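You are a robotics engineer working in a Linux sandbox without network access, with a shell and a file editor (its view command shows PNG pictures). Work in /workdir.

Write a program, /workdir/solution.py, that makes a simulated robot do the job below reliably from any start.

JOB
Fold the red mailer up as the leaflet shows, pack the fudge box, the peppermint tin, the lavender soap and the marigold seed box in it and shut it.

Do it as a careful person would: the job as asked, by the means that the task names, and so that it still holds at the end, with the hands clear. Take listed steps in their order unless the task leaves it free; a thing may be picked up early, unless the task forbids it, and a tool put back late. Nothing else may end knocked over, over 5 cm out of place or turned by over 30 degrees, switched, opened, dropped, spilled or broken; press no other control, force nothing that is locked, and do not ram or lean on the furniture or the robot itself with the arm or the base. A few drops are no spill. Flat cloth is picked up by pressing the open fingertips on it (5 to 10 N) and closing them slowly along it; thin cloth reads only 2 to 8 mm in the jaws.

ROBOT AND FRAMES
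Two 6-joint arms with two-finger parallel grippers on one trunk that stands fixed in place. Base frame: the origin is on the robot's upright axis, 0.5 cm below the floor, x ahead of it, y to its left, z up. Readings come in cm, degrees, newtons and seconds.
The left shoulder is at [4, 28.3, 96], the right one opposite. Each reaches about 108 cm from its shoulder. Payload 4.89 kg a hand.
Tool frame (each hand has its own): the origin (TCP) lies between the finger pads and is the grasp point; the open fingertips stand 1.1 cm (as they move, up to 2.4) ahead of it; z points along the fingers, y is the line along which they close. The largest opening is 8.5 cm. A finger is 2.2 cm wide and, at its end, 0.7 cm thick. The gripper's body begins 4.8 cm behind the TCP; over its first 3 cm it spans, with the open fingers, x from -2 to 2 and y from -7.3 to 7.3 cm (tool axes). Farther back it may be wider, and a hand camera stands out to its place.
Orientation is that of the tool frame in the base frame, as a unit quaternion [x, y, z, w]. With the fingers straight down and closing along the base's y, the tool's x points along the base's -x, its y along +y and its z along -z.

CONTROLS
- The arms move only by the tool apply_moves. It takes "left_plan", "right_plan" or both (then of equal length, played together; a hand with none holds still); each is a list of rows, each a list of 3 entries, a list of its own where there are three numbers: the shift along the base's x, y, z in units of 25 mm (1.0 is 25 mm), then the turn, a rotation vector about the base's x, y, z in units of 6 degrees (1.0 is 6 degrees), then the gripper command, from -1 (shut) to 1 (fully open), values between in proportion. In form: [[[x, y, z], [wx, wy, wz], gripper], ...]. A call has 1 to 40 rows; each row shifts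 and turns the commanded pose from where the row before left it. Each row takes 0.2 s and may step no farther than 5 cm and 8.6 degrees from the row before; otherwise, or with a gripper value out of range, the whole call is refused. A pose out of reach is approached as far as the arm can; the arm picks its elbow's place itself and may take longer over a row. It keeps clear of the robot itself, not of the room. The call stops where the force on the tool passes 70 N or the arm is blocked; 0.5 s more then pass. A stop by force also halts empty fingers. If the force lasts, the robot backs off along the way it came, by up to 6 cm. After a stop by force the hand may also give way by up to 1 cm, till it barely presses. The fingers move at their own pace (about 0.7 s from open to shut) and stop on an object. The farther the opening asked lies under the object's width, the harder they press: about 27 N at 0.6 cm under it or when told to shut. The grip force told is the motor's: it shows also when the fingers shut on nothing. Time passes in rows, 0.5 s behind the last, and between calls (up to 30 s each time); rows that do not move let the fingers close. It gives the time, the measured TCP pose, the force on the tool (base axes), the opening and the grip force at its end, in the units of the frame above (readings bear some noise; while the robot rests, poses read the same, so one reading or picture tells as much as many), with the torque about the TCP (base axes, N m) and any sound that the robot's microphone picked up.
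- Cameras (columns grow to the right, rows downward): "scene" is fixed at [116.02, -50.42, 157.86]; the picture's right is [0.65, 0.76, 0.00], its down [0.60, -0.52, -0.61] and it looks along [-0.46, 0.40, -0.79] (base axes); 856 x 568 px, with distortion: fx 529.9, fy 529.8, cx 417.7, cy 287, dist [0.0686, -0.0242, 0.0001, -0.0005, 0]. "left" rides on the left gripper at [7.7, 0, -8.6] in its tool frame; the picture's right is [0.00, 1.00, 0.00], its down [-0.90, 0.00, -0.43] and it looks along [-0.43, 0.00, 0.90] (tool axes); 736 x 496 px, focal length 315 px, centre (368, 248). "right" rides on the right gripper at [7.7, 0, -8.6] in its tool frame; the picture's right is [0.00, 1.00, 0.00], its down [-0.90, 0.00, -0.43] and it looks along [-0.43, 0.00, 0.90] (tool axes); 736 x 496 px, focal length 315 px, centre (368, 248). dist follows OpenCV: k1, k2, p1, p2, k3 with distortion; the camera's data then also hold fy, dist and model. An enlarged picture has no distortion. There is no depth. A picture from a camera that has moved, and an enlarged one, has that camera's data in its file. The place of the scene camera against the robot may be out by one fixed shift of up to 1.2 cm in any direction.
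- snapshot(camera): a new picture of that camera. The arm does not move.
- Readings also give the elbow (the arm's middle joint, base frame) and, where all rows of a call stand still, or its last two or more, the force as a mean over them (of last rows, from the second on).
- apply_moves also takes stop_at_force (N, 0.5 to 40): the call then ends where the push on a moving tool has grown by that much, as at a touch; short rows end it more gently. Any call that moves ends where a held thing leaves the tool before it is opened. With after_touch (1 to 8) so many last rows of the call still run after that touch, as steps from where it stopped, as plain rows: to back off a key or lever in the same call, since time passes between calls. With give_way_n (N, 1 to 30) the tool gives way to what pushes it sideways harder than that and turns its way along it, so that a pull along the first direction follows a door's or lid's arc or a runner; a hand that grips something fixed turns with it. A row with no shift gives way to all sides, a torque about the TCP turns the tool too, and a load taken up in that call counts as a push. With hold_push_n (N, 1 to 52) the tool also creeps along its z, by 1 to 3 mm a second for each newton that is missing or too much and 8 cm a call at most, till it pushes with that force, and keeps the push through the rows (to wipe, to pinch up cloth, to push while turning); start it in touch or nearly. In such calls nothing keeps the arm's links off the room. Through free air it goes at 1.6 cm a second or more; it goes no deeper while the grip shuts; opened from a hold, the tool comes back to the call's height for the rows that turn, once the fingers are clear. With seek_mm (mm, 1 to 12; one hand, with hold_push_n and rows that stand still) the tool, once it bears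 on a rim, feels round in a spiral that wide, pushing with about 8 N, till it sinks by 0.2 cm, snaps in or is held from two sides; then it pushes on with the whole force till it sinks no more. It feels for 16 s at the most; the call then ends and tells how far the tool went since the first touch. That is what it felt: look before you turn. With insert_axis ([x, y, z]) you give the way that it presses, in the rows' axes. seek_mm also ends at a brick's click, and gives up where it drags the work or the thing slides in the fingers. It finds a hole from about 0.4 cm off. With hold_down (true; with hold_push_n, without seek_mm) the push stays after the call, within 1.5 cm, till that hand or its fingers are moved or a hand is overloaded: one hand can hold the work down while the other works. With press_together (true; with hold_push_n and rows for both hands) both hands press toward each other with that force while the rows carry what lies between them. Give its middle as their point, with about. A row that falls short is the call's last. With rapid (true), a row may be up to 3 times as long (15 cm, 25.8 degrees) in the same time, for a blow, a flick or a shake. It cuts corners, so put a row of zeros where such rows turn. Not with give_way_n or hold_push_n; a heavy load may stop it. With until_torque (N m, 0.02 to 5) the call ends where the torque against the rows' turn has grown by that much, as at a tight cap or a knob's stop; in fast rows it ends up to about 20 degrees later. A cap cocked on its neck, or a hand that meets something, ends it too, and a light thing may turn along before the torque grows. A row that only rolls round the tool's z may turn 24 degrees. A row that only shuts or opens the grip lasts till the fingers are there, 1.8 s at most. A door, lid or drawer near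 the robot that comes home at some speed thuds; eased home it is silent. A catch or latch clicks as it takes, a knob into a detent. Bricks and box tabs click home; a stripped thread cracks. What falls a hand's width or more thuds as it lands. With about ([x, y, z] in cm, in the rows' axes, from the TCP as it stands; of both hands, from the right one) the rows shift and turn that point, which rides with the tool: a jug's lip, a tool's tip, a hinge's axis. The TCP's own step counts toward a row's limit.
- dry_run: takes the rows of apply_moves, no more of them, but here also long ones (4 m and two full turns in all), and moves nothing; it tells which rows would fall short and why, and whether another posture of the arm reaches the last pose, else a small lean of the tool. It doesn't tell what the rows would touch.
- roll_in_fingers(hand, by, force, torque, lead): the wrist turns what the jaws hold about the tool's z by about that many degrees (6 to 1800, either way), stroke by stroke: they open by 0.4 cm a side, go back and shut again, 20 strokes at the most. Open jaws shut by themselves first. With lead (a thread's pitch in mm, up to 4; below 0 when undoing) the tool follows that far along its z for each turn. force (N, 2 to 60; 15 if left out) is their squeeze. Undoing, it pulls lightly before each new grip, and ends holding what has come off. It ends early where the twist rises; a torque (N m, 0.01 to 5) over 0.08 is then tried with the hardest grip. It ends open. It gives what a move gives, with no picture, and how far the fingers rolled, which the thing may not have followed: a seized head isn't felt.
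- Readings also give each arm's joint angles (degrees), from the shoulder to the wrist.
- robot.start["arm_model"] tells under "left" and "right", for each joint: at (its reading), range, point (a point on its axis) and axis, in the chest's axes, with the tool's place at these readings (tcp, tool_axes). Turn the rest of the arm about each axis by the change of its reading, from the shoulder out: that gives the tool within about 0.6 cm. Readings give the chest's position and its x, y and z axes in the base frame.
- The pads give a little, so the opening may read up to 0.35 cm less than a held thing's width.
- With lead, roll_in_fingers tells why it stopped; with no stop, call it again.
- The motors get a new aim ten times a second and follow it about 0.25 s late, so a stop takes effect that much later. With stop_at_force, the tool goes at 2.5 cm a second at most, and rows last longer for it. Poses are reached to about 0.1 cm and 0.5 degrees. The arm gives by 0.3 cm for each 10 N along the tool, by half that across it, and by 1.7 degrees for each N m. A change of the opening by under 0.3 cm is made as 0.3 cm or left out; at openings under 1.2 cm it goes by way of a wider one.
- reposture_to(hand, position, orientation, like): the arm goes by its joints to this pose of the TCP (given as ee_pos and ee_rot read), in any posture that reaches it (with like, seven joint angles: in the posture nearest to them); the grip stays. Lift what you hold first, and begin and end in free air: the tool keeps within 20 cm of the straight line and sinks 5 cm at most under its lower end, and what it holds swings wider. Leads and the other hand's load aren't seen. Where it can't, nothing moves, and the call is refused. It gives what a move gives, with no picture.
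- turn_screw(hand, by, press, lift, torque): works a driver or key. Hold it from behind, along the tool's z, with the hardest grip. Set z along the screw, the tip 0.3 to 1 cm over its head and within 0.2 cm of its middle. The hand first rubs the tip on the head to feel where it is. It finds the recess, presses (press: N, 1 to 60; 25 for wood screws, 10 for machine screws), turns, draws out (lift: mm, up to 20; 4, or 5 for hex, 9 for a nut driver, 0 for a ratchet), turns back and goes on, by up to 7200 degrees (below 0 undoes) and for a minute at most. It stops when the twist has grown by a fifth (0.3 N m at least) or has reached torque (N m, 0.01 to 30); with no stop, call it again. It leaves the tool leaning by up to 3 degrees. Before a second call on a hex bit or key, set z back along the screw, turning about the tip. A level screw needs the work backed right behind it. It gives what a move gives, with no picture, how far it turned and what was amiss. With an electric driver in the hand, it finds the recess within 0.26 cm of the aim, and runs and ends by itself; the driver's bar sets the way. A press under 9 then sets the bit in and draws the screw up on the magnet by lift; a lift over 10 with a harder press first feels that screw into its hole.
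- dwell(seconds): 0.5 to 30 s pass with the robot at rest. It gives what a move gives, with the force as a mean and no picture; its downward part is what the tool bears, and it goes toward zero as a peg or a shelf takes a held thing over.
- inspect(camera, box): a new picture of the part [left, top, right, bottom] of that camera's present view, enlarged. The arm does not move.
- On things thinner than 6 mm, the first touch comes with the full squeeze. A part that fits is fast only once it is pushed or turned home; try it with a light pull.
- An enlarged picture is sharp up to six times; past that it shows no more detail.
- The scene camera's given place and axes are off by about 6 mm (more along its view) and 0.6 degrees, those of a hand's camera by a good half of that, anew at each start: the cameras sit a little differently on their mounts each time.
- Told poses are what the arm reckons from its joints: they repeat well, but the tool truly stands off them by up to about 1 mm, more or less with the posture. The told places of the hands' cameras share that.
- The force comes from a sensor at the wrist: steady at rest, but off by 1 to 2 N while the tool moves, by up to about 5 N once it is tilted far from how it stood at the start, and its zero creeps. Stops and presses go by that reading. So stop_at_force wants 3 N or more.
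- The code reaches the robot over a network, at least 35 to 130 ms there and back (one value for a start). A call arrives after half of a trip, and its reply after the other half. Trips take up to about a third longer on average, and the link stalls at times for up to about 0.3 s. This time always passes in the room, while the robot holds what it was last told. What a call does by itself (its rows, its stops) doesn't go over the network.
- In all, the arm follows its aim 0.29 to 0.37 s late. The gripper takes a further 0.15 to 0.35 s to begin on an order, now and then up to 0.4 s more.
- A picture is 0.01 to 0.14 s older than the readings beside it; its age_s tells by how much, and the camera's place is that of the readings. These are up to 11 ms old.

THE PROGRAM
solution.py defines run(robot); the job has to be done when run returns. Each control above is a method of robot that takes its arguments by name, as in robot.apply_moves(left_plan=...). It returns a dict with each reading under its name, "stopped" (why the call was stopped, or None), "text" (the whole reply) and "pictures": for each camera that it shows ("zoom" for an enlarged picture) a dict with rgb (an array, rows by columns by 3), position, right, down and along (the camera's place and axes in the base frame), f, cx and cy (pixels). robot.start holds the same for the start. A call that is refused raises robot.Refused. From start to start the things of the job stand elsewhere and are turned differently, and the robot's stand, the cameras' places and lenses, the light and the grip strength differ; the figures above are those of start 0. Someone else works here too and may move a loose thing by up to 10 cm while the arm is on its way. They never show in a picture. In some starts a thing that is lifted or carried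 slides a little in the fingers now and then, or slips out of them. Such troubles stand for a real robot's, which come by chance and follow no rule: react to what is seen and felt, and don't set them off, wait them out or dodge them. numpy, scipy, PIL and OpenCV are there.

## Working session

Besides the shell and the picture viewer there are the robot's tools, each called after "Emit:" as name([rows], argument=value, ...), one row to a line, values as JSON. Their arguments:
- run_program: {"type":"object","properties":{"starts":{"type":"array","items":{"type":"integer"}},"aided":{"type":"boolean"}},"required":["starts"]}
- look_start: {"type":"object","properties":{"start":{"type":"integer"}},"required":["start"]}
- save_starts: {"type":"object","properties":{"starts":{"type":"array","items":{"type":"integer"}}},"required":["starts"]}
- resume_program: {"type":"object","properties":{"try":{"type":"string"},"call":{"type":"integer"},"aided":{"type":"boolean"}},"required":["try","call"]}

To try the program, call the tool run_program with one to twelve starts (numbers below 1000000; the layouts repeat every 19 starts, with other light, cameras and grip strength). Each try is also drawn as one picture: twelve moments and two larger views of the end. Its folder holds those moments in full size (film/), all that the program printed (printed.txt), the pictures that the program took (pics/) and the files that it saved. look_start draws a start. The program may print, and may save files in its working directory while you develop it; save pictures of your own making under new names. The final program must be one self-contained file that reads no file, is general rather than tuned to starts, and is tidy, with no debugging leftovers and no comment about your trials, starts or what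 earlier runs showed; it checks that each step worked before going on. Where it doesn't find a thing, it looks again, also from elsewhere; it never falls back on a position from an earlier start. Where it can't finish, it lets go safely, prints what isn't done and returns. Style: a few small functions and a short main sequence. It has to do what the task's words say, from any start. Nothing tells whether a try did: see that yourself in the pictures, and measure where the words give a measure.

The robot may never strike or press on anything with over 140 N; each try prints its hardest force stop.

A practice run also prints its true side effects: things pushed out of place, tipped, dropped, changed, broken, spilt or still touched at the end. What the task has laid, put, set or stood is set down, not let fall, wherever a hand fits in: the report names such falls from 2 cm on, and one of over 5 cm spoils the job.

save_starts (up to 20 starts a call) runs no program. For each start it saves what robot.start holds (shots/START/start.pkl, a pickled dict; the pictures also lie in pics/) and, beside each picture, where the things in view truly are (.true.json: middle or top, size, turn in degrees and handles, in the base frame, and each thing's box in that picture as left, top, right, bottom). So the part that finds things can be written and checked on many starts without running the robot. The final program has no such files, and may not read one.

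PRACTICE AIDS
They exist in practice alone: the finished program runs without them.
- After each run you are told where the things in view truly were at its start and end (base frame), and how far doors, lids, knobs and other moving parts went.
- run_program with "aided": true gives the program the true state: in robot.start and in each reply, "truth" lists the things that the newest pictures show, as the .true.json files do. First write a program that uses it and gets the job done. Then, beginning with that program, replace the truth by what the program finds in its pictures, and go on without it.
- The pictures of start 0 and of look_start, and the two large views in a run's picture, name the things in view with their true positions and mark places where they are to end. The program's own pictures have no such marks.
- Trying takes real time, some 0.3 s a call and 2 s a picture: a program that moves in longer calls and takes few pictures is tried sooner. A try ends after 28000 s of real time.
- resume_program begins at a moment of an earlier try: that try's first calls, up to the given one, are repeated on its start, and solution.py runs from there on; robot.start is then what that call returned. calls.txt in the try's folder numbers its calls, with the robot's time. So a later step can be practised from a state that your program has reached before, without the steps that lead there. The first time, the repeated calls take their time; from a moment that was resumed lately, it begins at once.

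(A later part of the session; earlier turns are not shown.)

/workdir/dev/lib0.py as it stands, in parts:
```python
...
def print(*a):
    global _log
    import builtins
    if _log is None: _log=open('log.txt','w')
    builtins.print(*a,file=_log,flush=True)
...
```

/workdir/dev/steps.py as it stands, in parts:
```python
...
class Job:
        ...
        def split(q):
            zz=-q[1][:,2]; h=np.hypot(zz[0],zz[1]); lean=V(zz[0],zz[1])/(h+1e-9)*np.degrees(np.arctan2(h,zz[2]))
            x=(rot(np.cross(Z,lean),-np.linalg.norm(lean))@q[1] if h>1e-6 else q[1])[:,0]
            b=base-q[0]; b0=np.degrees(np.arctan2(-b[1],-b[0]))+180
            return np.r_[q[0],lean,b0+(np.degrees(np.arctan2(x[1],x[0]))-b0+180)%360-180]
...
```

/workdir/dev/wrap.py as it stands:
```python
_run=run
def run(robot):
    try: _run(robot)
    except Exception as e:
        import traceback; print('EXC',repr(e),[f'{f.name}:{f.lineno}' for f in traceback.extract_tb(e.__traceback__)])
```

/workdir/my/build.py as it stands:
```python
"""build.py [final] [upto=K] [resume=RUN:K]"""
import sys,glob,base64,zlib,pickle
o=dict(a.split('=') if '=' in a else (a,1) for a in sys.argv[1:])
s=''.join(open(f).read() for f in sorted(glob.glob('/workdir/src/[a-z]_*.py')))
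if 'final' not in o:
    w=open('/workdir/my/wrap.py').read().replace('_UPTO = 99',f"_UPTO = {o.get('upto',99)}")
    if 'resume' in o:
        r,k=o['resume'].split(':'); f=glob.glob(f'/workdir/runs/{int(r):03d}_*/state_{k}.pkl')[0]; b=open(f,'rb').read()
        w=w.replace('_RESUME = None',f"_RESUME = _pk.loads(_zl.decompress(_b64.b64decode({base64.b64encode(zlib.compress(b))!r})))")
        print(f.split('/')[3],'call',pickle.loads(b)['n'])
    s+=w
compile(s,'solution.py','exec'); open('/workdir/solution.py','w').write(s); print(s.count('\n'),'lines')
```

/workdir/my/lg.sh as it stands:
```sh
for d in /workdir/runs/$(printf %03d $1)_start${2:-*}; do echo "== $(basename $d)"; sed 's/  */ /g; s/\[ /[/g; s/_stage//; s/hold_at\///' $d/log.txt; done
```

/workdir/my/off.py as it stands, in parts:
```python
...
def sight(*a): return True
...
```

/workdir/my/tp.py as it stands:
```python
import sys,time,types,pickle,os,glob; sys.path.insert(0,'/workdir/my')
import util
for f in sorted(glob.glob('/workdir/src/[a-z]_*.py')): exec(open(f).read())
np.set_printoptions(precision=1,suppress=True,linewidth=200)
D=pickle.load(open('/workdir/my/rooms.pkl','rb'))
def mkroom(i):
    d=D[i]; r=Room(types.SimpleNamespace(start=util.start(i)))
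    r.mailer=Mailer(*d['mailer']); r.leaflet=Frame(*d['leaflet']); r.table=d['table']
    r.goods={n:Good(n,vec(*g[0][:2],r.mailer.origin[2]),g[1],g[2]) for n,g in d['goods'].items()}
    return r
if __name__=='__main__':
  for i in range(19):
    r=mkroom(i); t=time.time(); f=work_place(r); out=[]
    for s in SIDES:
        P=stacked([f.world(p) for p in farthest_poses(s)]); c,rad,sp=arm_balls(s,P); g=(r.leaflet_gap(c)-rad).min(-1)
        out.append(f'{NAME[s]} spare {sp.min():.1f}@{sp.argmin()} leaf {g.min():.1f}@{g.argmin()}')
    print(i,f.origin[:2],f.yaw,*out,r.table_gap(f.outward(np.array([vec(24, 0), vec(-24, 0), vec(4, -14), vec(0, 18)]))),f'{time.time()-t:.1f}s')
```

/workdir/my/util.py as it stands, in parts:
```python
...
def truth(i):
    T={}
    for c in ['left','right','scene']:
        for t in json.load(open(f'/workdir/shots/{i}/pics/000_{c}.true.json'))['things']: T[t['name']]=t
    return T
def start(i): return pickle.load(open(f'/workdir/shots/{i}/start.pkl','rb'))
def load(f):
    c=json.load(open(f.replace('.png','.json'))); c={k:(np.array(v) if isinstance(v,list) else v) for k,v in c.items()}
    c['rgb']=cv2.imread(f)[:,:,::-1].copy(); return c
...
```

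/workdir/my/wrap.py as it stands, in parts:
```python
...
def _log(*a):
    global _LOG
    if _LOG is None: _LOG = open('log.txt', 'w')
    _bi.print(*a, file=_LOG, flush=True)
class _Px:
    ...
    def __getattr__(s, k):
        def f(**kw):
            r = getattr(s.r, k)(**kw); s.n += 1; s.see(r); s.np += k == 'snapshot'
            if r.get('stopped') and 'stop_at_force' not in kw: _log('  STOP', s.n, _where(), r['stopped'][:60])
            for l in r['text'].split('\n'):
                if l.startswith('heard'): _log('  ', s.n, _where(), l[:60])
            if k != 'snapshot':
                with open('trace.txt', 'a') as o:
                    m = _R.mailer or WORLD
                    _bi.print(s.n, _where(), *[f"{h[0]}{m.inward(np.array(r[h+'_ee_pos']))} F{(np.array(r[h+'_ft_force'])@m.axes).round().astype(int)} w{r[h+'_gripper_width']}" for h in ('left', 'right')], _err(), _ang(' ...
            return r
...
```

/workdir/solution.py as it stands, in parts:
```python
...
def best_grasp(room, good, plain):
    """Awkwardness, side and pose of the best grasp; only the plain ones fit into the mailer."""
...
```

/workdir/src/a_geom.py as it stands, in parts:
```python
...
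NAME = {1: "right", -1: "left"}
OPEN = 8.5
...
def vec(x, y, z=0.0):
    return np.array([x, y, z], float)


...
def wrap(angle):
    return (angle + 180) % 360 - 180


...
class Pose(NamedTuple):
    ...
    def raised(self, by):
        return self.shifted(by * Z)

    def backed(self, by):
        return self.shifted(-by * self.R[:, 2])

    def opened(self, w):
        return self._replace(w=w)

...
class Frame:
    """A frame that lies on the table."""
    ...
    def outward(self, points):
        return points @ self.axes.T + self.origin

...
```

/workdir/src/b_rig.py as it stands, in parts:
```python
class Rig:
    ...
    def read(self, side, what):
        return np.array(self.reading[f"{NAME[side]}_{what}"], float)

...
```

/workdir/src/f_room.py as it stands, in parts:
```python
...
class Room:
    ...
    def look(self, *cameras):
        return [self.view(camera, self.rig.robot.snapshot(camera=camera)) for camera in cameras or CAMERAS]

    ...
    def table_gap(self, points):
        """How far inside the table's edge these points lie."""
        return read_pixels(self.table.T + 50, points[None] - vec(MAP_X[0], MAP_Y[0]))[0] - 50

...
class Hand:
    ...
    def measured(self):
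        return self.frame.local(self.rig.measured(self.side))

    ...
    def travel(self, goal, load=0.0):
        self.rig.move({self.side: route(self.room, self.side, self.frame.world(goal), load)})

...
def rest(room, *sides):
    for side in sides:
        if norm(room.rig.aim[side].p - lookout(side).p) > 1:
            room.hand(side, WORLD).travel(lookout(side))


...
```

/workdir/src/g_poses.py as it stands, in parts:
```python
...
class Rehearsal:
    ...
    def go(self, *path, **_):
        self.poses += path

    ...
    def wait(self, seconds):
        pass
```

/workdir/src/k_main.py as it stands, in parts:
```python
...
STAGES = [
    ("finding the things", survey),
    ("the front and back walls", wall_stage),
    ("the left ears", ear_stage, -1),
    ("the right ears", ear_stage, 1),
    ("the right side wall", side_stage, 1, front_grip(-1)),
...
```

```bash
cd /workdir && sh my/lg.sh 33 3; sed -n '/^2[2-9][0-9] /p' runs/033_start3/trace.txt | sed 's/  */ /g; s/\[ /[/g; s/_stage//' | head -70; ls runs/033_start3 runs/033_start3/film; cat my/util.py my/mont.py
```

```text
== 033_start3
#0 finding the things call 0 t=0
 loc 9 p6 feel_table 0.1 n659 e[0 -2 -3] -0 
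 sight p6 fudge True [34.2 -7.8] 125 e[0. 3.] 1 ds[-0.3 0. -0.1] tilt0
 sight p6 peppe True [49.5 14.5] 64 e[2. 4.] -2 ds[0. -0. -0.3] tilt0
 sight p6 laven True [89.7 -14.6] 102 e[-2. 5.] -1 ds[-0.1 -0.5 -0.1] tilt0
 sight p6 marig True [102.2 3.5] 165 e[4. 8.] -4 ds[0. -0.2 -0.3] tilt0
#1 the front and back walls call 12 t=22
 place 8 [45.8 -3.9] -79
 place 8 [49.8 4.1] -85
 sight p7 fudge True [34. -8.3] 126 e[3. -1.] -0 ds[-0. 0. -0.1] tilt0
 18 wall/push_blank/clear_zone/move_aside/pick_up heard: crack
 sight p8 peppe True [49.1 14.7] 62 e[1. -0.] -0 ds[-0.5 -0. -0. ] tilt0
 sight p9 peppe True [41.7 19.3] 60 e[3. -1.] -0 ds[-0.2 -0.1 -0.1] tilt0
 sight p10 peppe True [41.8 19.4] 60 e[2. -0.] 0 ds[-0.4 -0. 0. ] tilt0
 sight p11 laven True [88.9 -14.5] 101 e[-4. -3.] 0 ds[-0.3 -0.1 -0. ] tilt0
 loc 62 p14 push_blank 0.3 n338 e[2 -3 0] 0 
 loc 68 p17 push_blank 2.9 n358 e[1 -2 0] 0 
 loc 73 p20 push_blank 0.1 n307 e[1 -1 0] -0 
 loc 79 p23 push_blank 0.5 n322 e[1 -2 0] -0 
 loc 93 p30 calibrate 0.1 n676 e[1 -2 0] -0 
 loc 98 p34 press 0.1 n553 e[1 -1 0] -0 
 loc 104 p37 fold_front/pry 0.1 n425 e[1 0 0] -0 
 meas 120 p40 {'front': 90} fw=90 lfe=-32 rfe=-62
 loc 124 p43 crease_back/press 0.1 n570 e[0 -1 0] -0 
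 loc 130 p46 crease_back/pinch 0.2 n416 e[-1 -1 0] -1 
 meas 141 p49 {'back': 30} bw=30 fw=88 rfe=-32
 loc 145 p52 crease_back/press 0.4 n172 e[1 -1 1] 0 
 loc 153 p55 fold_back 0.1 n164 e[-1 -1 0] 0 
 meas 163 p58 {'back': 81} bw=86 fw=85 lbe=-31 rbe=-11
#2 the left ears call 164 t=292
 place 4 [56.4 -3.8] -61
 loc 169 p61 pinch 0.8 n268 e[1 -1 0] -0 
 loc 177 p64 fold_ear 0.1 n177 e[1 -1 0] -0 bw=83 fw=90 lbe=-11
 loc 185 p67 fold_ear 0.1 n183 e[2 -1 0] -0 bw=77 lbe=83
 meas 195 p70 {'back': 87, ('back ear', -1): 81, ('front ear', -1): 81} bw=85 lfe=91
#3 the right ears call 197 t=351
 place 0 [56.5 -3.7] -61
 loc 202 p73 pinch 0.5 n325 e[-2 0 0] -0 
 loc 210 p76 fold_ear 0.1 n169 e[-2 -1 1] -0 bw=83
 loc 218 p79 fold_ear 0.0 n170 e[-2 0 1] -0 bw=69 rbe=79
 meas 228 p82 {'back': 78, ('back ear', 1): 81, ('front ear', 1): 81} bw=92 l=-3 rfe=91 rlw=24
#4 the right side wall call 230 t=409
 place 2 [56.5 -3.6] -67
 loc 235 p85 pinch 0.1 n358 e[-1 -1 0] -0 bw=77 l=0
 loc 243 p88 raise_side/pry 0.1 n159 e[-1 -1 0] -0 
 meas 255 p91 {('outer', 1): 0} 
 loc 259 p94 roll_side 0.2 n175 e[-3 -2 1] -0 
 loc 268 p97 seat_tabs 0.8 n108 e[5 -2 0] -1 bw=82 rfe=89
#5 the left side wall call 272 t=477
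 place 0 [56.5 -3.1] -66
 loc 277 p100 pinch 0.3 n235 e[2 -2 0] -1 
PRINT Stopped because the card read 0.28 cm in the jaws, not 0.95. Not done: the left side wall, the left lid wing, the right lid wing, the tuck flap, packing the fudge box, packing the peppermint tin, packing the lavender soap, packing the marigold seed box, shutting the lid.
END 280 t=496 bw=81 fw=90 lbe=82 lfe=91 rbe=80 rfe=90 rlw=24
220 ear/fold_ear l[-3.8 -5.8 5.8] F[-11 -3 31] w0.28 r[7.7 -3.2 4.4] F[0 2 0] w0.0 e[-2 -1 0] -0 rfe=158
221 ear/fold_ear/wait/wait l[-3.8 -5.8 5.8] F[-4 -2 17] w0.28 r[7.7 -3.2 4.3] F[-1 2 0] w0.0 e[-1 -2 0] -0 
222 ear/fold_ear l[-3.7 -5.7 5.8] F[-5 0 18] w0.28 r[18.7 0. 6.8] F[-1 1 0] w0.0 e[-2 0 0] -0 rfe=92
223 ear/right_back l[-4.1 -5.7 5.8] F[-9 0 6] w0.36 r[9.5 10.1 4.9] F[9 2 0] w0.0 e[-9 1 0] 4 bw=56 l=-3 rbe=84 rlw=53
224 ear/right_back l[-4.2 -5.8 5.8] F[-19 -5 22] w0.36 r[9.7 7. 5.1] F[14 6 5] w0.0 e[-9 -1 0] 3 bw=92 rbe=80 rlw=24
225 ear/right_back l[-3.8 -5.7 5.8] F[-3 1 8] w0.28 r[18.8 -0. 8.7] F[-1 1 0] w0.0 e[-2 0 0] -0 
229 ear/unpinch l[-3.7 -5.8 5.8] F[-2 1 0] w3.0 r[18.8 0. 8.7] F[-1 0 0] w0.0 e[-1 -1 0] -0 
230 ear/unpinch l[-5.5 -5.7 10. ] F[-1 0 -1] w3.0 r[18.8 0. 8.7] F[-1 1 0] w0.0 e[-1 -1 0] -0 
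231 side/hold_at/rest/travel l[-5.5 -5.8 10. ] F[-1 0 -1] w3.0 r[27.9 -36.9 40.5] F[0 0 0] w8.48 e[-1 -1 0] -0 bw=77 l=0
232 side/hold_at/pinch/approach/travel l[-5.8 -5.7 11.5] F[-1 1 -1] w3.48 r[27.9 -36.8 40.5] F[-1 0 -1] w8.48 e[-1 -1 0] -0 
236 side/hold_at/pinch l[-3.8 -5.7 5.9] F[-1 1 0] w3.48 r[27.8 -36.9 40.5] F[0 0 0] w8.48 e[-1 -1 0] -0 
237 side/hold_at/pinch l[-3.8 -5.7 5.9] F[-1 1 0] w0.28 r[27.8 -36.9 40.5] F[0 0 0] w8.48 e[-1 0 0] -0 
238 side/hold_at l[-4.4 -5.3 5.9] F[0 1 0] w0.28 r[27.8 -36.9 40.5] F[0 0 0] w8.48 e[-1 0 0] -6 
239 side/hold_at l[-3.8 -5.7 5.9] F[1 0 12] w0.28 r[31.6 -33.8 40.5] F[0 0 -1] w8.48 e[-1 0 0] -0 
240 side/raise_side/pry/approach/travel l[-3.8 -5.7 5.9] F[-3 0 16] w0.28 r[24.7 0.2 8.6] F[0 -1 0] w1.32 e[-1 0 0] -0 
244 side/raise_side/pry l[-3.8 -5.8 5.9] F[2 1 12] w0.28 r[24.5 0.2 3.6] F[0 0 0] w1.32 e[-1 -1 0] -0 
245 side/raise_side/pry l[-3.8 -5.8 5.9] F[1 1 5] w0.28 r[24.3 0.3 2.4] F[0 0 0] w1.32 e[-1 -1 0] -0 
246 side/raise_side/pry l[-3.8 -5.8 5.9] F[0 1 5] w0.28 r[23.1 0.2 2.6] F[0 0 1] w1.32 e[-1 -1 1] -0 tilt1 
247 side/raise_side/pry l[-3.8 -5.8 5.9] F[0 0 18] w0.28 r[23. -0.3 2.8] F[0 -1 0] w1.32 e[-1 -1 1] -0 tilt1 
248 side/raise_side/pry l[-3.8 -5.8 5.9] F[-2 -1 17] w0.28 r[23. -0.1 3.7] F[0 0 -1] w1.32 e[-1 -1 0] -0 
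249 side/raise_side/pry l[-3.8 -5.8 5.9] F[-1 2 6] w0.28 r[19.5 -0.1 10.5] F[0 0 0] w1.32 e[-1 -1 0] -0 
250 side/raise_side l[-3.8 -5.8 5.9] F[-2 1 6] w0.28 r[10.5 -0.1 13. ] F[0 0 -1] w1.32 e[-1 -1 0] -0 
251 side/raise_side/wait/wait l[-3.9 -5.8 5.9] F[-1 1 4] w0.28 r[10.5 -0.1 13. ] F[0 0 -1] w1.32 e[-1 -1 0] -0 
252 side/raise_side l[-3.8 -5.8 5.8] F[-3 1 12] w0.28 r[22.4 -0.1 12.2] F[0 0 0] w1.32 e[-1 -1 1] -0 
256 side/roll_side/approach/travel l[-3.8 -5.8 5.8] F[-2 1 9] w0.28 r[25.4 -0.3 10.4] F[-1 0 0] w4.32 e[-1 -1 0] -0 
260 side/roll_side l[-4.1 -5.9 5.8] F[0 0 4] w0.28 r[13.2 -0.3 12.9] F[0 0 -1] w4.32 e[-4 -1 1] -0 
261 side/roll_side l[-4. -5.8 5.8] F[0 3 6] w0.28 r[8. -0.4 3.9] F[1 -2 1] w3.4 e[-4 -1 0] 1 bw=82 rbe=78
262 side/roll_side l[-3.9 -5.8 5.8] F[2 3 6] w0.28 r[8.8 -0.4 4. ] F[-5 -2 0] w0.32 e[-3 0 0] 1 rbe=88 rfe=88
263 side/roll_side l[-4. -5.8 5.8] F[-1 1 10] w0.28 r[9. -0.4 3.9] F[0 0 0] w3.0 e[-4 -1 0] -0 rbe=79
264 side/roll_side l[-4. -5.9 5.8] F[-3 -2 18] w0.28 r[8.9 -0.4 11.4] F[1 0 0] w3.0 e[-3 -2 0] -0 
265 side/seat_tabs/approach/travel l[-4. -5.8 5.8] F[-4 -1 15] w0.28 r[11.5 -0. 10.1] F[-1 0 0] w1.4 e[-3 -2 0] -0 
269 side/seat_tabs l[-3.4 -5.9 5.8] F[-2 0 14] w0.28 r[11.5 -0.1 6.4] F[-1 1 0] w1.4 e[4 -2 0] -1 rbe=84
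270 side/seat_tabs l[-3.4 -5.9 5.8] F[-2 0 13] w0.28 r[11.4 -0.1 11.6] F[-1 0 -1] w1.4 e[5 -2 0] -1 rbe=80
271 side/unpinch l[-3.4 -5.9 5.8] F[-1 0 0] w3.0 r[11.4 -0. 11.6] F[-1 0 -1] w1.4 e[5 -2 0] -1 
272 side/unpinch l[-5.1 -5.8 10. ] F[-1 0 0] w3.0 r[11.4 -0. 11.6] F[-1 0 0] w1.4 e[5 -2 0] -1 
273 side/hold_at/rest/travel l[-52.5 2.8 40.4] F[0 0 -1] w8.53 r[11.4 -0. 11.6] F[-1 1 0] w1.4 e[5 -2 0] -1 
274 side/hold_at/pinch/approach/travel l[-52.5 2.8 40.4] F[0 0 0] w8.53 r[9. -5.2 11.6] F[0 0 0] w3.48 e[5 -2 0] -1 
278 side/hold_at/pinch l[-52.7 2.5 40.4] F[0 1 -1] w8.53 r[9. -3.7 6. ] F[0 0 0] w3.48 e[2 -2 0] -1 
279 side/hold_at/pinch l[-52.7 2.5 40.4] F[0 1 -1] w8.53 r[9. -3.7 6. ] F[0 -1 0] w0.28 e[1 -3 0] -1 rfe=90
280 rest/travel l[-52.7 2.5 40.4] F[0 1 0] w8.53 r[31.6 -34.2 40.5] F[0 0 0] w8.53 e[17 -8 0] 2 
runs/033_start3:
calls.txt
film
film.png
log.txt
pics
printed.txt
solution.py
state_1.pkl
state_2.pkl
state_3.pkl
state_4.pkl
state_5.pkl
trace.txt

runs/033_start3/film:
00_0s.png
01_35s.png
02_83s.png
03_131s.png
04_160s.png
05_199s.png
06_260s.png
07_315s.png
08_361s.png
09_405s.png
10_452s.png
11_496s.png
import json,pickle,numpy as np,cv2
def truth(i):
    T={}
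    for c in ['left','right','scene']:
        for t in json.load(open(f'/workdir/shots/{i}/pics/000_{c}.true.json'))['things']: T[t['name']]=t
    return T
def start(i): return pickle.load(open(f'/workdir/shots/{i}/start.pkl','rb'))
def load(f):
    c=json.load(open(f.replace('.png','.json'))); c={k:(np.array(v) if isinstance(v,list) else v) for k,v in c.items()}
    c['rgb']=cv2.imread(f)[:,:,::-1].copy(); return c
def proj(c,P):
    d=np.asarray(P,float)-c['position']; z=d@c['along']; x=d@c['right']/z; y=d@c['down']/z
    if 'dist' in c:
        k1,k2,p1,p2,k3=c['dist']; r=x*x+y*y; s=1+k1*r+k2*r*r+k3*r**3
        x,y=x*s+2*p1*x*y+p2*(r+2*x*x),y*s+p1*(r+2*y*y)+2*p2*x*y
        x=np.where(r>1.5,1e3,x)
    x=np.where(z<1,1e3,x)
    return np.stack([c['cx']+c['f']*x,c['cy']+c.get('fy',c['f'])*y],-1)
def warp(c,P):
    uv=proj(c,P).astype(np.float32); return cv2.remap(c['rgb'],uv[...,0]-.5,uv[...,1]-.5,cv2.INTER_LINEAR)
import sys
from PIL import Image
out=sys.argv[1]; nc=int(sys.argv[2]); sc=float(sys.argv[3])
ims=[Image.open(f).convert('RGB') for f in sys.argv[4:]]
ims=[im.resize((int(im.width*sc),int(im.height*sc)),Image.LANCZOS) for im in ims]
w=max(i.width for i in ims);h=max(i.height for i in ims)
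W=Image.new('RGB',(w*nc,h*((len(ims)+nc-1)//nc)))
for k,im in enumerate(ims): W.paste(im,((k%nc)*w,(k//nc)*h))
W.save(out)
```

View /workdir/start0/pics/000_scene.png

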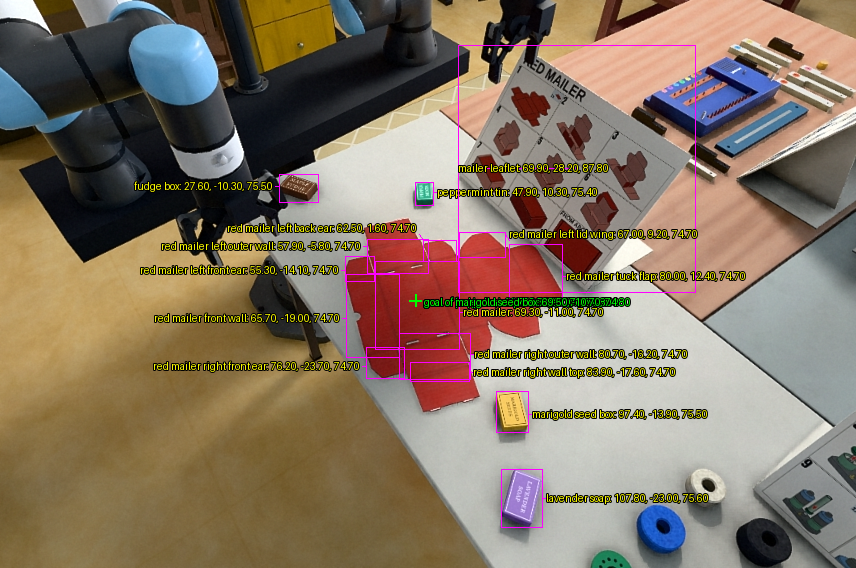

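```bash
cd /workdir && sh my/lg.sh 33 0 | grep -v sight | grep -E '^#|=|heard|STOP' | cut -c1-150; grep push_blank runs/033_start0/trace.txt | grep -v clear_zone | sed 's/  */ /g; s/\[ /[/g; s/_stage//' | head -12
cat > /tmp/a.py <<'E'
__name__='x'
exec(open('/workdir/my/tp.py').read())
d=pickle.load(open('/workdir/runs/033_start3/state_5.pkl','rb')); r=mkroom(3); r.table=d['table']; m=Frame(d['mailer']['origin'],d['mailer']['yaw'])
print([ (x,r.table_gap(m.outward(vec(x,0))).round(1)) for x in (9,16,23)])
import os
for i in sorted(map(int,os.listdir('/workdir/shots'))):
    c=util.start(i)['pictures']['scene']; print(i,np.array(c['position']).round().astype(int),end='; ')
E
python3 /tmp/a.py
```

```text
== 033_start0
#0 finding the things call 0 t=0
#1 the front and back walls call 12 t=21
 STOP 84 wall/fold_front stopped in row 4 (right hand): the held thing left the tool;
 meas 89 p36 {'front': 90} fw=91 lfe=-35 rfe=-35
 meas 110 p45 {'back': 30} bw=30 fw=88
 meas 132 p54 {'back': 90} bw=89 fw=80 lbe=-26 rbe=-59
#2 the left ears call 133 t=238
 loc 150 p58 pinch 0.2 n183 e[3 0 1] 1 rbe=-26
 loc 158 p61 fold_ear 0.2 n184 e[1 -2 1] 0 bw=84 fw=90
 loc 166 p64 fold_ear 0.0 n188 e[2 -1 1] 0 bw=79 lbe=85
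 meas 176 p67 {'back': 90, ('back ear', -1): 81, ('front ear', -1): 81} bw=89 lfe=92
#3 the right ears call 178 t=328
 loc 199 p76 fold_ear 0.0 n188 e[-2 -2 1] 0 bw=78 rbe=85
 meas 209 p79 {'back': 90, ('back ear', 1): 81, ('front ear', 1): 81} bw=92 rfe=92
#4 the right side wall call 211 t=387
 loc 216 p82 pinch 0.1 n365 e[-2 -1 1] 0 bw=89
 loc 224 p85 raise_side/pry 0.1 n149 e[-2 0 1] 0 bw=86
 meas 236 p88 {('outer', 1): 48} rbe=89 row=87
 loc 249 p94 seat_tabs 0.7 n131 e[1 -2 1] 0 rfe=90 riw=102 row=90 rwt=78
 250 side/seat_tabs heard: click, click
#5 the left side wall call 253 t=456
 loc 258 p97 pinch 0.2 n306 e[0 -1 1] 1 riw=88 rwt=92
 meas 278 p103 {('outer', -1): 51} lbe=89 low=86
 loc 291 p109 seat_tabs 0.1 n197 e[-1 -2 1] 0 lfe=90 liw=102 low=90 lwt=78
 292 side/seat_tabs heard: click, click
#6 the left lid wing call 295 t=525
 loc 300 p112 pinch 0.1 n315 e[-1 -2 1] 1 bw=89 liw=99 lwt=80
 STOP 311 wing/fold_wing stopped in row 8 (left hand): the held thing left the tool; 
 meas 317 p118 {('wing', -1): 87} llw=88
#7 the right lid wing call 319 t=565
 meas 340 p127 {('wing', 1): 87} rlw=88
#8 the tuck flap call 342 t=605
 loc 363 p136 fold_tuck 0.3 n296 e[1 -1 1] -0 liw=97 lwt=82
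 meas 374 p139 {'tuck': 45} tf=46
#9 packing the fudge box call 374 t=655
#10 packing the peppermint tin call 390 t=685
#11 packing the lavender soap call 406 t=721
 STOP 424 pack/travel stopped in row 9 (right hand): the held thing left the tool;
#12 packing the marigold seed box call 451 t=803
#13 shutting the lid call 477 t=851
 meas 501 p173 {'lid': 90} l=92 tf=88
END 503 t=903 bw=90 fw=90 lbe=90 lfe=90 liw=96 llw=89 low=90 lwt=83 l=92 rbe=90 rfe=90 riw=89 rlw=89 row=90 rwt=90 tf=88
25 wall/push_blank/rest/travel l[-52. 39. 39.6] F[0 -1 0] w8.49 r[-14. -44.8 39.5] F[0 0 -1] w8.49 e[1 1 1] 0 
26 wall/push_blank/travel l[-52. 39. 39.6] F[-1 -1 0] w8.49 r[15.5 7.6 5.6] F[0 0 0] w0.0 e[1 1 1] 0 
27 wall/push_blank/travel l[-15.7 -7.8 5.5] F[-1 0 0] w0.0 r[15.5 7.6 5.7] F[0 0 0] w0.0 e[1 1 1] 0 
31 wall/push_blank l[-14.8 -6.9 2.6] F[-1 -1 0] w0.0 r[14.7 6.8 2.6] F[0 1 0] w0.0 e[0 0 1] -1 
32 wall/push_blank l[-31.7 1.2 2.6] F[0 -1 0] w0.0 r[-5. -17.7 2.7] F[1 2 5] w0.0 e[-127 -86 1] -47 
33 wall/push_blank l[-32.7 1.5 8.5] F[0 -1 0] w0.0 r[-4.1 -17.9 8.5] F[0 0 0] w0.0 e[-126 -86 1] -47 
37 wall/push_blank/travel l[-21.1 -7.7 8.5] F[0 -1 -1] w0.0 r[15.7 7.8 5.6] F[-1 0 0] w0.0 e[0 1 1] 0 
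38 wall/push_blank/travel l[-15.7 -7.8 5.6] F[-1 0 0] w0.0 r[15.7 7.7 5.6] F[-1 0 0] w0.0 e[0 1 1] 0 
42 wall/push_blank l[-14.8 -6.9 2.5] F[-1 -1 0] w0.0 r[14.8 6.9 2.5] F[0 1 2] w0.0 e[0 0 1] 0 
43 wall/push_blank l[-20.2 -7.2 2.6] F[1 -1 0] w0.0 r[11.7 -0.6 2.7] F[0 2 5] w0.0 e[-38 -33 1] -15 
44 wall/push_blank l[-21.1 -7.7 8.5] F[0 -1 0] w0.0 r[12.6 -0.2 8.5] F[-1 0 0] w0.0 e[-37 -33 1] -15 
[(9, np.float32(9.2)), (16, np.float32(2.8)), (23, np.float32(-3.3))]
0 [116 -50 158]; 1 [129 -18 149]; 2 [ 15   7 156]; 3 [155 -43 164]; 4 [147 -63 158]; 5 [141 -19 138]; 6 [136 -27 144]; 7 [153 -46 172]; 8 [124 -35 151]; 9 [  36 -111  139]; 10 [139 -26 133]; 11 [118 -34 159]; 12 [121 -79 139]; 13 [119 -51 137]; 14 [  86 -104  158]; 15 [156 -49 159]; 16 [135 -26 146]; 17 [121 -33 159]; 18 [ 15   0 157]; 19 [113 -42 164]; 20 [ 15 -10 158]; 21 [ 108 -108  165]; 28 [  39 -101  153]; 32 [120 -38 146]; 33 [ 78 -97 166]; 36 [122 -24 162]; 37 [ 96 -90 151]; 38 [133 -70 182]; 47 [  53 -111  149]; 51 [118 -31 151]; 55 [ -8 -16 138]; 
```

```bash
cd /workdir && grep -E 'seat_tabs|roll_side|side/unpinch|tuck/press|tuck/release|lid/press|lid/release' runs/033_start0/trace.txt | sed 's/  */ /g; s/\[ /[/g; s/_stage//'; grep -E 'pick_up ' runs/033_start[03]/trace.txt | sed 's/  */ /g; s/\[ /[/g; s/_stage//' | awk '{print $1, $(NF-11),$(NF-4)}' | tr '\n' ';'; python3 - <<'E'
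import sys; sys.path.insert(0,'/workdir/my'); import util
for i in (0,3): print({k:v['size'] for k,v in util.truth(i).items() if 'mailer' not in k and 'size' in v})
E
sed -n 15,20p runs/033_start3/calls.txt | cut -c1-250
```

```text
237 side/roll_side/approach/travel l[-3.8 -5.7 5.6] F[-2 -1 8] w0.31 r[25.3 -0.5 10.6] F[-1 0 0] w4.31 e[-3 0 1] 0 
241 side/roll_side l[-4.2 -5.8 5.6] F[-2 0 9] w0.31 r[13. -0.5 13. ] F[0 0 0] w4.31 e[-6 -1 1] -0 riw=4 row=84 rwt=4
242 side/roll_side l[-4.2 -5.8 5.6] F[-2 -1 8] w0.28 r[7.9 -0.4 4.1] F[-2 0 2] w3.44 e[-6 -1 1] -0 rfe=90 riw=60 row=89 rwt=98
243 side/roll_side l[-3.9 -5.7 5.6] F[4 1 6] w0.31 r[8.7 -0.5 4.3] F[-6 -2 6] w0.96 e[-3 -2 1] -1 riw=109 rwt=71
244 side/roll_side l[-4.1 -5.7 5.5] F[1 0 7] w0.28 r[8.9 -0.4 4.1] F[-1 0 0] w3.04 e[-4 -1 1] -0 riw=103 rwt=76
245 side/roll_side l[-4.1 -5.7 5.5] F[1 0 6] w0.28 r[8.8 -0.4 11.6] F[-1 0 0] w3.04 e[-4 -1 1] -0 
246 side/seat_tabs/approach/travel l[-4.1 -5.7 5.5] F[-1 0 6] w0.28 r[11.3 -0.1 10.3] F[-1 -1 1] w1.43 e[-5 -2 1] -0 
250 side/seat_tabs l[-3.5 -5.8 5.5] F[0 0 5] w0.28 r[11.4 -0.2 7.2] F[1 -7 23] w1.77 e[1 -2 1] 0 riw=88 rwt=92
251 side/seat_tabs l[-3.5 -5.8 5.5] F[0 0 7] w0.28 r[11.2 -0.2 11.9] F[0 -1 0] w1.4 e[1 -2 1] 0 
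279 side/roll_side/approach/travel l[-25.6 -0.3 10.4] F[0 -1 0] w4.31 r[9.2 -3.7 5.9] F[2 1 11] w0.96 e[2 -1 1] -0 
283 side/roll_side l[-13.3 -0.4 12.8] F[-1 0 0] w4.31 r[9. -3.7 5.9] F[1 2 11] w0.96 e[0 -1 1] 0 liw=4 lwt=4
284 side/roll_side l[-8.2 -0.4 4. ] F[1 0 1] w3.44 r[9. -3.7 5.9] F[1 0 12] w0.96 e[0 -1 1] 0 lfe=89 liw=58 low=89 lwt=98
285 side/roll_side l[-9.2 -0.3 4.1] F[0 1 3] w0.96 r[8.9 -3.7 5.9] F[-1 -2 10] w0.96 e[-2 -2 1] 0 liw=108 lwt=72
286 side/roll_side l[-9.1 -0.3 3.9] F[0 -1 0] w3.04 r[8.9 -3.7 5.9] F[-1 1 10] w0.96 e[-2 -2 1] 0 liw=103 lwt=76
287 side/roll_side l[-9.2 -0.3 11.5] F[1 0 -1] w3.04 r[8.9 -3.7 5.9] F[0 2 9] w0.96 e[-2 -2 1] 0 
288 side/seat_tabs/approach/travel l[-11.6 -0. 10.2] F[-3 -1 -3] w1.43 r[8.9 -3.7 5.9] F[-1 1 11] w0.96 e[-2 -2 1] 0 
292 side/seat_tabs l[-11.7 0. 7.2] F[-2 0 19] w1.77 r[8.9 -3.8 5.9] F[0 1 10] w0.96 e[-1 -2 1] 0 liw=99 lwt=80
293 side/seat_tabs l[-11.7 0. 11.7] F[-3 -1 -3] w1.36 r[8.9 -3.8 5.9] F[-1 1 10] w0.96 e[-1 -2 1] 0 
runs/033_start0/trace.txt:17 w6.32 w8.49;runs/033_start0/trace.txt:18 w3.81 w8.49;runs/033_start0/trace.txt:19 w3.81 w8.49;runs/033_start0/trace.txt:138 w6.32 w8.53;runs/033_start0/trace.txt:139 w3.81 w8.53;runs/033_start0/trace.txt:140 w3.81 w8.53;runs/033_start0/trace.txt:379 w6.91 w8.53;runs/033_start0/trace.txt:380 w4.28 w8.53;runs/033_start0/trace.txt:381 w4.28 w8.53;runs/033_start0/trace.txt:395 w8.53 w6.2;runs/033_start0/trace.txt:396 w8.53 w3.81;runs/033_start0/trace.txt:397 w8.53 w3.81;runs/033_start0/trace.txt:410 w8.53 w8.49;runs/033_start0/trace.txt:411 w8.53 w7.44;runs/033_start0/trace.txt:412 r[46.4 w7.44;runs/033_start0/trace.txt:421 w8.53 w6.97;runs/033_start0/trace.txt:422 w8.53 w4.37;runs/033_start0/trace.txt:423 w8.53 w4.37;runs/033_start0/trace.txt:440 w8.53 w6.91;runs/033_start0/trace.txt:441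 w8.53 w4.37;runs/033_start0/trace.txt:442 w8.53 w4.37;runs/033_start0/trace.txt:455 r[30.8 w6.73;runs/033_start0/trace.txt:456 r[30.8 w4.0;runs/033_start0/trace.txt:457 w8.53 w4.0;runs/033_start0/trace.txt:466 r[31.3 w6.73;runs/033_start0/trace.txt:467 r[31.3 w3.97;runs/033_start0/trace.txt:468 w8.53 w3.97;runs/033_start3/trace.txt:17 w6.52 w8.48;runs/033_start3/trace.txt:18 w3.28 w8.48;runs/033_start3/trace.txt:19 w3.28 w8.48;runs/033_start3/trace.txt:28 w6.92 w8.48;runs/033_start3/trace.txt:29 w2.6 w8.48;runs/033_start3/trace.txt:30 w2.6 w8.48;runs/033_start3/trace.txt:31 w8.53 w8.48;runs/033_start3/trace.txt:37 w6.84 w8.48;runs/033_start3/trace.txt:38 w4.32 w8.48;runs/033_start3/trace.txt:39 w4.32 w8.48;runs/033_start3/trace.txt:49 r[19.4 w6.68;runs/033_start3/trace.txt:50 r[19.4 w4.16;runs/033_start3/trace.txt:51 w8.53 w4.16;{'fudge box': [7.4, 4.4, 2.0], 'peppermint tin': [5.9, 3.8, 1.8], 'lavender soap': [6.8, 4.4, 2.1], 'marigold seed box': [6.1, 4.0, 1.9]}
{'fudge box': [6.5, 3.9, 2.0], 'peppermint tin': [6.7, 4.3, 1.9], 'lavender soap': [6.5, 4.2, 1.9], 'marigold seed box': [6.5, 4.3, 1.7]}
15 40.0 s snapshot
16 42.4 s apply_moves
17 43.9 s apply_moves
18 46.5 s apply_moves
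19 47.6 s apply_moves
20 49.3 s apply_moves
```

```bash
cd /workdir && python3 - <<'E'
s=open('my/build.py').read()
s=s.replace("r,k=o['resume'].split(':'); f=glob.glob(f'/workdir/runs/{int(r):03d}_*/state_{k}.pkl')[0]","r,st,k=o['resume'].split(':'); f=glob.glob(f'/workdir/runs/{int(r):03d}_start{st}/state_{k}.pkl')[0]")
s=s.replace("if 'final' not in o:","if 'extra' in o: s+=open(o['extra']).read()\nif 'final' not in o:").replace("resume=RUN:K","resume=RUN:START:K] [extra=FILE")
open('my/build.py','w').write(s)
s=open('my/wrap.py').read()
s=s.replace("""w{r[h+'_gripper_width']}" for""","""w{r[h+'_gripper_width']}"+(f" g{r[h+'_grasp_force']:.0f}" if r[h+'_grasp_force']>.5 else '') for""")
open('my/wrap.py','w').write(s)
E
cat > /tmp/x.py <<'E'

def exp(room, name):
    before = room.goods[name]
    for _ in range(3):
        _, side, pose = best_grasp(room, room.goods[name], False)
        rest(room, -side)
        room.hand(side, room.goods[name]).travel(pose.backed(5).raised(5).opened(OPEN))
        sight(room, room.look(NAME[side]), name)
        good = room.goods[name]
        _, best_side, pose = best_grasp(room, good, False)
        hand = room.hand(side, good)
        hand.travel(pose.raised(4).opened(OPEN))
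        hand.go(pose.opened(OPEN), step=1)
        hand.go(pose.opened(pose.w + 1))
        out = []
        for k in range(14):
            w = round(pose.w + 0.3 - 0.1 * k, 2)
            hand.go(pose.opened(w))
            out.append((w, hand.measured.w, float(room.rig.read(side, 'grasp_force'))))
            if out[-1][2] > 8 and name != 'fudge box' and len([o for o in out if o[2] > 8]) > 3: break
            hand.go(pose.opened(pose.w + 0.8))
        _log(name, _P.T[name]['size'], *[f'{a}:{b}/{c}' for a, b, c in out])
        hand.go(pose.opened(OPEN)); hand.go(pose.opened(OPEN).raised(8))
        if out[-1][2] > 3: break
STAGES[1:] = [('e', exp, 'fudge box'), ('e', exp, 'peppermint tin')]
E
python3 my/build.py extra=/tmp/x.py
```

```text
1644 lines
```

Emit:
run_program(starts=[3], aided=true)

```text
start 3: the program ran to its end; ended at 115 s after 73 calls; force stops 0; side effects: gift fudge broken; picture: runs/034_start3/film.png
truly, at the start (base frame, cm): red mailer middle [69.7, -4.1, 73.7], turned -1.0 degrees; fudge box middle [33.9, -8.0, 74.6], turned -54.0 degrees; red mailer inside top [69.7, -3.7, 73.9], turned -1.0 degrees; peppermint tin middle [49.2, 14.8, 74.5], turned -118.0 degrees; lavender soap middle [89.2, -14.9, 74.6], turned -79.0 degrees; marigold seed box middle [101.6, 2.8, 74.4], turned -19.0 degrees; red mailer tuck flap middle [70.1, 21.6, 73.7], turned to -0.0 degrees (shut 90.0, open 0.0); red mailer lid middle [70.0, 13.4, 73.7], turned to -0.0 degrees (shut 90.0, open 0.0); red mailer left lid wing middle [59.5, 13.6, 73.7], turned to 0.0 degrees (shut 90.0, open 0.0); mailer leaflet middle [79.2, 35.0, 86.9], turned -4.0 degrees; red mailer back wall middle [69.8, 4.7, 73.7], turned to -0.0 degrees (shut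 90.0, open 0.0); red mailer right lid wing middle [80.5, 13.2, 73.7], turned to 0.0 degrees (shut 90.0, open 0.0); red mailer left back ear middle [58.3, 4.8, 73.7], turned to 0.0 degrees (shut 90.0, open 0.0); red mailer right back ear middle [81.3, 4.4, 73.7], turned to 0.0 degrees (shut 90.0, open 0.0); red mailer left front ear middle [58.0, -12.5, 73.7], turned to -0.0 degrees (shut 90.0, open 0.0); red mailer front wall middle [69.5, -12.8, 73.7], turned to 0.0 degrees (shut 90.0, open 0.0)
truly, at the end (base frame, cm): red mailer middle [69.7, -4.1, 73.7], turned -1.0 degrees; fudge box middle [33.9, -8.0, 74.6], turned -54.0 degrees; red mailer inside top [69.7, -3.7, 73.9], turned -1.0 degrees; peppermint tin middle [49.2, 14.8, 74.5], turned -118.0 degrees; lavender soap middle [89.2, -14.9, 74.6], turned -79.0 degrees; marigold seed box middle [101.6, 2.8, 74.4], turned -19.0 degrees
truly, parts that move: red mailer tuck flap turns from 90 (shut) to 0 (open) degrees: -0 at the start, -0 to -0 on the way, -0 at the end; red mailer lid turns from 90 (shut) to 0 (open) degrees: -0 at the start, -0 to -0 on the way, 0 at the end; red mailer left lid wing turns from 90 (shut) to 0 (open) degrees: 0 at the start, 0 to 0 on the way, 0 at the end; red mailer back wall turns from 90 (shut) to 0 (open) degrees: -0 at the start, -0 to -0 on the way, -0 at the end; red mailer right lid wing turns from 90 (shut) to 0 (open) degrees: 0 at the start, 0 to 0 on the way, 0 at the end; red mailer left back ear turns from 90 (shut) to 0 (open) degrees: 0 at the start, 0 to 0 on the way, 0 at the end; red mailer right back ear turns from 90 (shut) to 0 (open) degrees: 0 at the start, 0 to 0 on the way, 0 at the end; red mailer left front ear turns from 90 (shut) to 0 (open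) degrees: -0 at the start, -0 to -0 on the way, 0 at the end
```

```bash
cd /workdir && sh my/lg.sh 34 | grep -v sight
```

```text
== 034_start3
#0 finding the things call 0 t=0
 loc 9 p6 feel_table 0.1 n660 e[0 -2 -3] -0 
#1 e call 12 t=22
 34 exp heard: crack
fudge box [6.5, 3.9, 2.0] 4.22:4.24/0.1 4.12:4.12/0.0 4.02:4.04/0.0 3.92:3.92/0.1 3.82:3.88/3.1 3.72:3.76/40.4 3.62:3.69/3.3 3.52:3.56/45.4 3.42:3.52/7.0 3.32:3.52/12.7 3.22:3.48/14.0 3.12:3.48/22.4 3.02:3.44/29.1 2.92:3.44/36.9
#2 e call 48 t=79
peppermint tin [6.7, 4.3, 1.9] 4.57:4.64/0.1 4.47:4.52/0.0 4.37:4.44/0.0 4.27:4.32/0.2 4.17:4.32/3.9 4.07:4.32/13.2 3.97:4.32/22.2 3.87:4.32/30.0 3.77:4.32/38.9
END 73 t=116 
```

```bash
cd /workdir && cat > /tmp/x.py <<'E'

def exp(room, name):
    for _ in range(3):
        _, side, pose = best_grasp(room, room.goods[name], False)
        rest(room, -side)
        room.hand(side, room.goods[name]).travel(pose.backed(5).raised(5).opened(0))
        room.rig.wait(1)
        _log('shut', room.rig.read(side, 'grasp_force'))
        room.hand(side, room.goods[name]).go(pose.backed(5).raised(5).opened(OPEN))
        sight(room, room.look(NAME[side]), name)
        good = room.goods[name]
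        _, best_side, pose = best_grasp(room, good, False)
        hand = room.hand(side, good)
        hand.travel(pose.raised(4).opened(OPEN))
        hand.go(pose.opened(OPEN), step=1)
        W = _P.T[name]['size'][1]
        out = []
        for u in (-.7, .35, -.7, .35, -.7, -.35, 0, .35, -.7, .45, -.7, .3, -.7, -.35, -.05, .26, -.7, -.4, -.1, .21, -.7, .05):
            hand.go(pose.opened(W - u))
            if u > -.3:
                o = f"{u}:{hand.measured.w}/{room.rig.read(side, 'grasp_force')}"
                room.rig.wait(2)
                out.append(o + f">{hand.measured.w}/{room.rig.read(side, 'grasp_force')}")
        _log(name, W, *out)
        hand.go(pose.opened(OPEN)); hand.go(pose.opened(OPEN).raised(8))
        if float(out[0].split('/')[-1]) > 3: break
STAGES[1:] = [('e', exp, 'fudge box')]
E
python3 my/build.py extra=/tmp/x.py
```

```text
1646 lines
```

Emit:
run_program(starts=[3,22], aided=true)

```text
start 3: the program ran to its end; ended at 110 s after 55 calls; force stops 0; side effects: none; picture: runs/035_start3/film.png
truly, at the start (base frame, cm): red mailer middle [69.7, -4.1, 73.7], turned -1.0 degrees; fudge box middle [33.9, -8.0, 74.6], turned -54.0 degrees; red mailer inside top [69.7, -3.7, 73.9], turned -1.0 degrees; peppermint tin middle [49.2, 14.8, 74.5], turned -118.0 degrees; lavender soap middle [89.2, -14.9, 74.6], turned -79.0 degrees; marigold seed box middle [101.6, 2.8, 74.4], turned -19.0 degrees; red mailer tuck flap middle [70.1, 21.6, 73.7], turned to -0.0 degrees (shut 90.0, open 0.0); red mailer lid middle [70.0, 13.4, 73.7], turned to -0.0 degrees (shut 90.0, open 0.0); red mailer left lid wing middle [59.5, 13.6, 73.7], turned to 0.0 degrees (shut 90.0, open 0.0); mailer leaflet middle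 [79.2, 35.0, 86.9], turned -4.0 degrees; red mailer back wall middle [69.8, 4.7, 73.7], turned to -0.0 degrees (shut 90.0, open 0.0); red mailer right lid wing middle [80.5, 13.2, 73.7], turned to 0.0 degrees (shut 90.0, open 0.0); red mailer left back ear middle [58.3, 4.8, 73.7], turned to 0.0 degrees (shut 90.0, open 0.0); red mailer right back ear middle [81.3, 4.4, 73.7], turned to 0.0 degrees (shut 90.0, open 0.0); red mailer left front ear middle [58.0, -12.5, 73.7], turned to -0.0 degrees (shut 90.0, open 0.0); red mailer front wall middle [69.5, -12.8, 73.7], turned to 0.0 degrees (shut 90.0, open 0.0)
truly, at the end (base frame, cm): red mailer middle [69.7, -4.1, 73.7], turned -1.0 degrees; fudge box middle [33.9, -8.0, 74.6], turned -54.0 degrees; red mailer inside top [69.7, -3.7, 73.9], turned -1.0 degrees; peppermint tin middle [49.2, 14.8, 74.5], turned -118.0 degrees; lavender soap middle [89.2, -14.9, 74.6], turned -79.0 degrees; marigold seed box middle [101.6, 2.8, 74.4], turned -19.0 degrees
truly, parts that move: red mailer tuck flap turns from 90 (shut) to 0 (open) degrees: -0 at the start, -0 to -0 on the way, -0 at the end; red mailer lid turns from 90 (shut) to 0 (open) degrees: -0 at the start, -0 to -0 on the way, 0 at the end; red mailer left lid wing turns from 90 (shut) to 0 (open) degrees: 0 at the start, 0 to 0 on the way, 0 at the end; red mailer back wall turns from 90 (shut) to 0 (open) degrees: -0 at the start, -0 to -0 on the way, -0 at the end; red mailer right lid wing turns from 90 (shut) to 0 (open) degrees: 0 at the start, 0 to 0 on the way, 0 at the end; red mailer left back ear turns from 90 (shut) to 0 (open) degrees: 0 at the start, 0 to 0 on the way, 0 at the end; red mailer right back ear turns from 90 (shut) to 0 (open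) degrees: 0 at the start, 0 to 0 on the way, 0 at the end; red mailer left front ear turns from 90 (shut) to 0 (open) degrees: -0 at the start, -0 to -0 on the way, 0 at the end

start 22: the program ran to its end; ended at 111 s after 55 calls; force stops 0; side effects: none; picture: runs/035_start22/film.png
truly, at the start (base frame, cm): red mailer middle [69.7, -4.1, 73.7], turned -1.0 degrees; fudge box middle [33.9, -8.0, 74.6], turned -54.0 degrees; red mailer inside top [69.7, -3.7, 73.9], turned -1.0 degrees; peppermint tin middle [49.2, 14.8, 74.5], turned -118.0 degrees; lavender soap middle [89.2, -14.9, 74.6], turned -79.0 degrees; marigold seed box middle [101.6, 2.8, 74.4], turned -19.0 degrees; red mailer left front ear middle [58.0, -12.5, 73.7], turned to -0.0 degrees (shut 90.0, open 0.0); red mailer front wall middle [69.5, -12.8, 73.7], turned to 0.0 degrees (shut 90.0, open 0.0); red mailer left lid wing middle [59.5, 13.6, 73.7], turned to 0.0 degrees (shut 90.0, open 0.0); red mailer left back ear middle [58.3, 4.8, 73.7], turned to 0.0 degrees (shut 90.0, open 0.0); red mailer left outer wall middle [57.2, -3.8, 73.7], turned to -0.0 degrees (shut 90.0, open 0.0); red mailer left wall top middle [53.7, -3.8, 73.7], turned to 0.0 degrees (shut 90.0, open 0.0); red mailer left inner wall middle [50.3, -3.7, 73.7], turned to 0.0 degrees (shut 90.0, open 0.0); red mailer lid middle [70.0, 13.4, 73.7], turned to -0.0 degrees (shut 90.0, open 0.0); red mailer tuck flap middle [70.1, 21.6, 73.7], turned to -0.0 degrees (shut 90.0, open 0.0); red mailer right front ear middle [81.0, -13.0, 73.7], turned to -0.0 degrees (shut 90.0, open 0.0)
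truly, at the end (base frame, cm): red mailer middle [69.7, -4.1, 73.7], turned -1.0 degrees; fudge box middle [33.9, -8.0, 74.6], turned -54.0 degrees; red mailer inside top [69.7, -3.7, 73.9], turned -1.0 degrees; peppermint tin middle [49.2, 14.8, 74.5], turned -118.0 degrees; lavender soap middle [89.2, -14.9, 74.6], turned -79.0 degrees; marigold seed box middle [101.6, 2.8, 74.4], turned -19.0 degrees
truly, parts that move: red mailer left front ear turns from 90 (shut) to 0 (open) degrees: -0 at the start, -0 to -0 on the way, -0 at the end; red mailer front wall turns from 90 (shut) to 0 (open) degrees: 0 at the start, 0 to 0 on the way, 0 at the end; red mailer left lid wing turns from 90 (shut) to 0 (open) degrees: 0 at the start, 0 to 0 on the way, 0 at the end; red mailer left back ear turns from 90 (shut) to 0 (open) degrees: 0 at the start, 0 to 0 on the way, 0 at the end; red mailer left outer wall turns from 90 (shut) to 0 (open) degrees: -0 at the start, -0 to -0 on the way, -0 at the end; red mailer left wall top turns from 90 (shut) to 0 (open) degrees: 0 at the start, 0 to 0 on the way, 0 at the end; red mailer left inner wall turns from 90 (shut) to 0 (open) degrees: 0 at the start, 0 to 0 on the way, 0 at the end; red mailer lid turns from 90 (shut) to 0 (open) degrees: -0 at the start, -0 to -0 on the way, 0 at the end
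```

```bash
cd /workdir && sh my/lg.sh 35 | grep -v sight
```

```text
== 035_start22
#0 finding the things call 0 t=0
 loc 9 p6 feel_table 0.1 n660 e[2 -1 -4] 0 
#1 e call 12 t=22
shut 23.5
fudge box 3.9 0.35:3.81/5.5>3.81/5.6 0.35:3.81/6.1>3.81/5.9 0:3.92/1.1>3.92/1.2 0.35:3.81/7.2>3.81/7.1 0.45:3.81/8.6>3.81/7.9 0.3:3.84/4.6>3.84/4.7 -0.05:4.0/0.0>4.0/0.1 0.26:3.84/3.3>3.84/2.9 -0.1:4.0/0.1>4.0/0.0 0.21:3.84/3.8>3.84/3.1 0.05:3.87/1.3>3.87/1.6
END 55 t=111 
== 035_start3
#0 finding the things call 0 t=0
 loc 9 p6 feel_table 0.1 n655 e[0 -2 -3] -0 
#1 e call 12 t=22
shut 63.6
fudge box 3.9 0.35:3.84/16.8>3.84/16.7 0.35:3.84/16.2>3.84/16.2 0:3.96/0.0>3.96/0.2 0.35:3.84/15.5>3.84/16.1 0.45:3.8/22.5>3.8/22.4 0.3:3.84/12.7>3.84/12.5 -0.05:3.96/0.0>3.96/0.0 0.26:3.84/9.3>3.84/10.0 -0.1:4.0/0.1>4.0/0.0 0.21:3.84/9.0>3.84/8.7 0.05:3.92/0.1>3.92/0.1
END 55 t=110 
```

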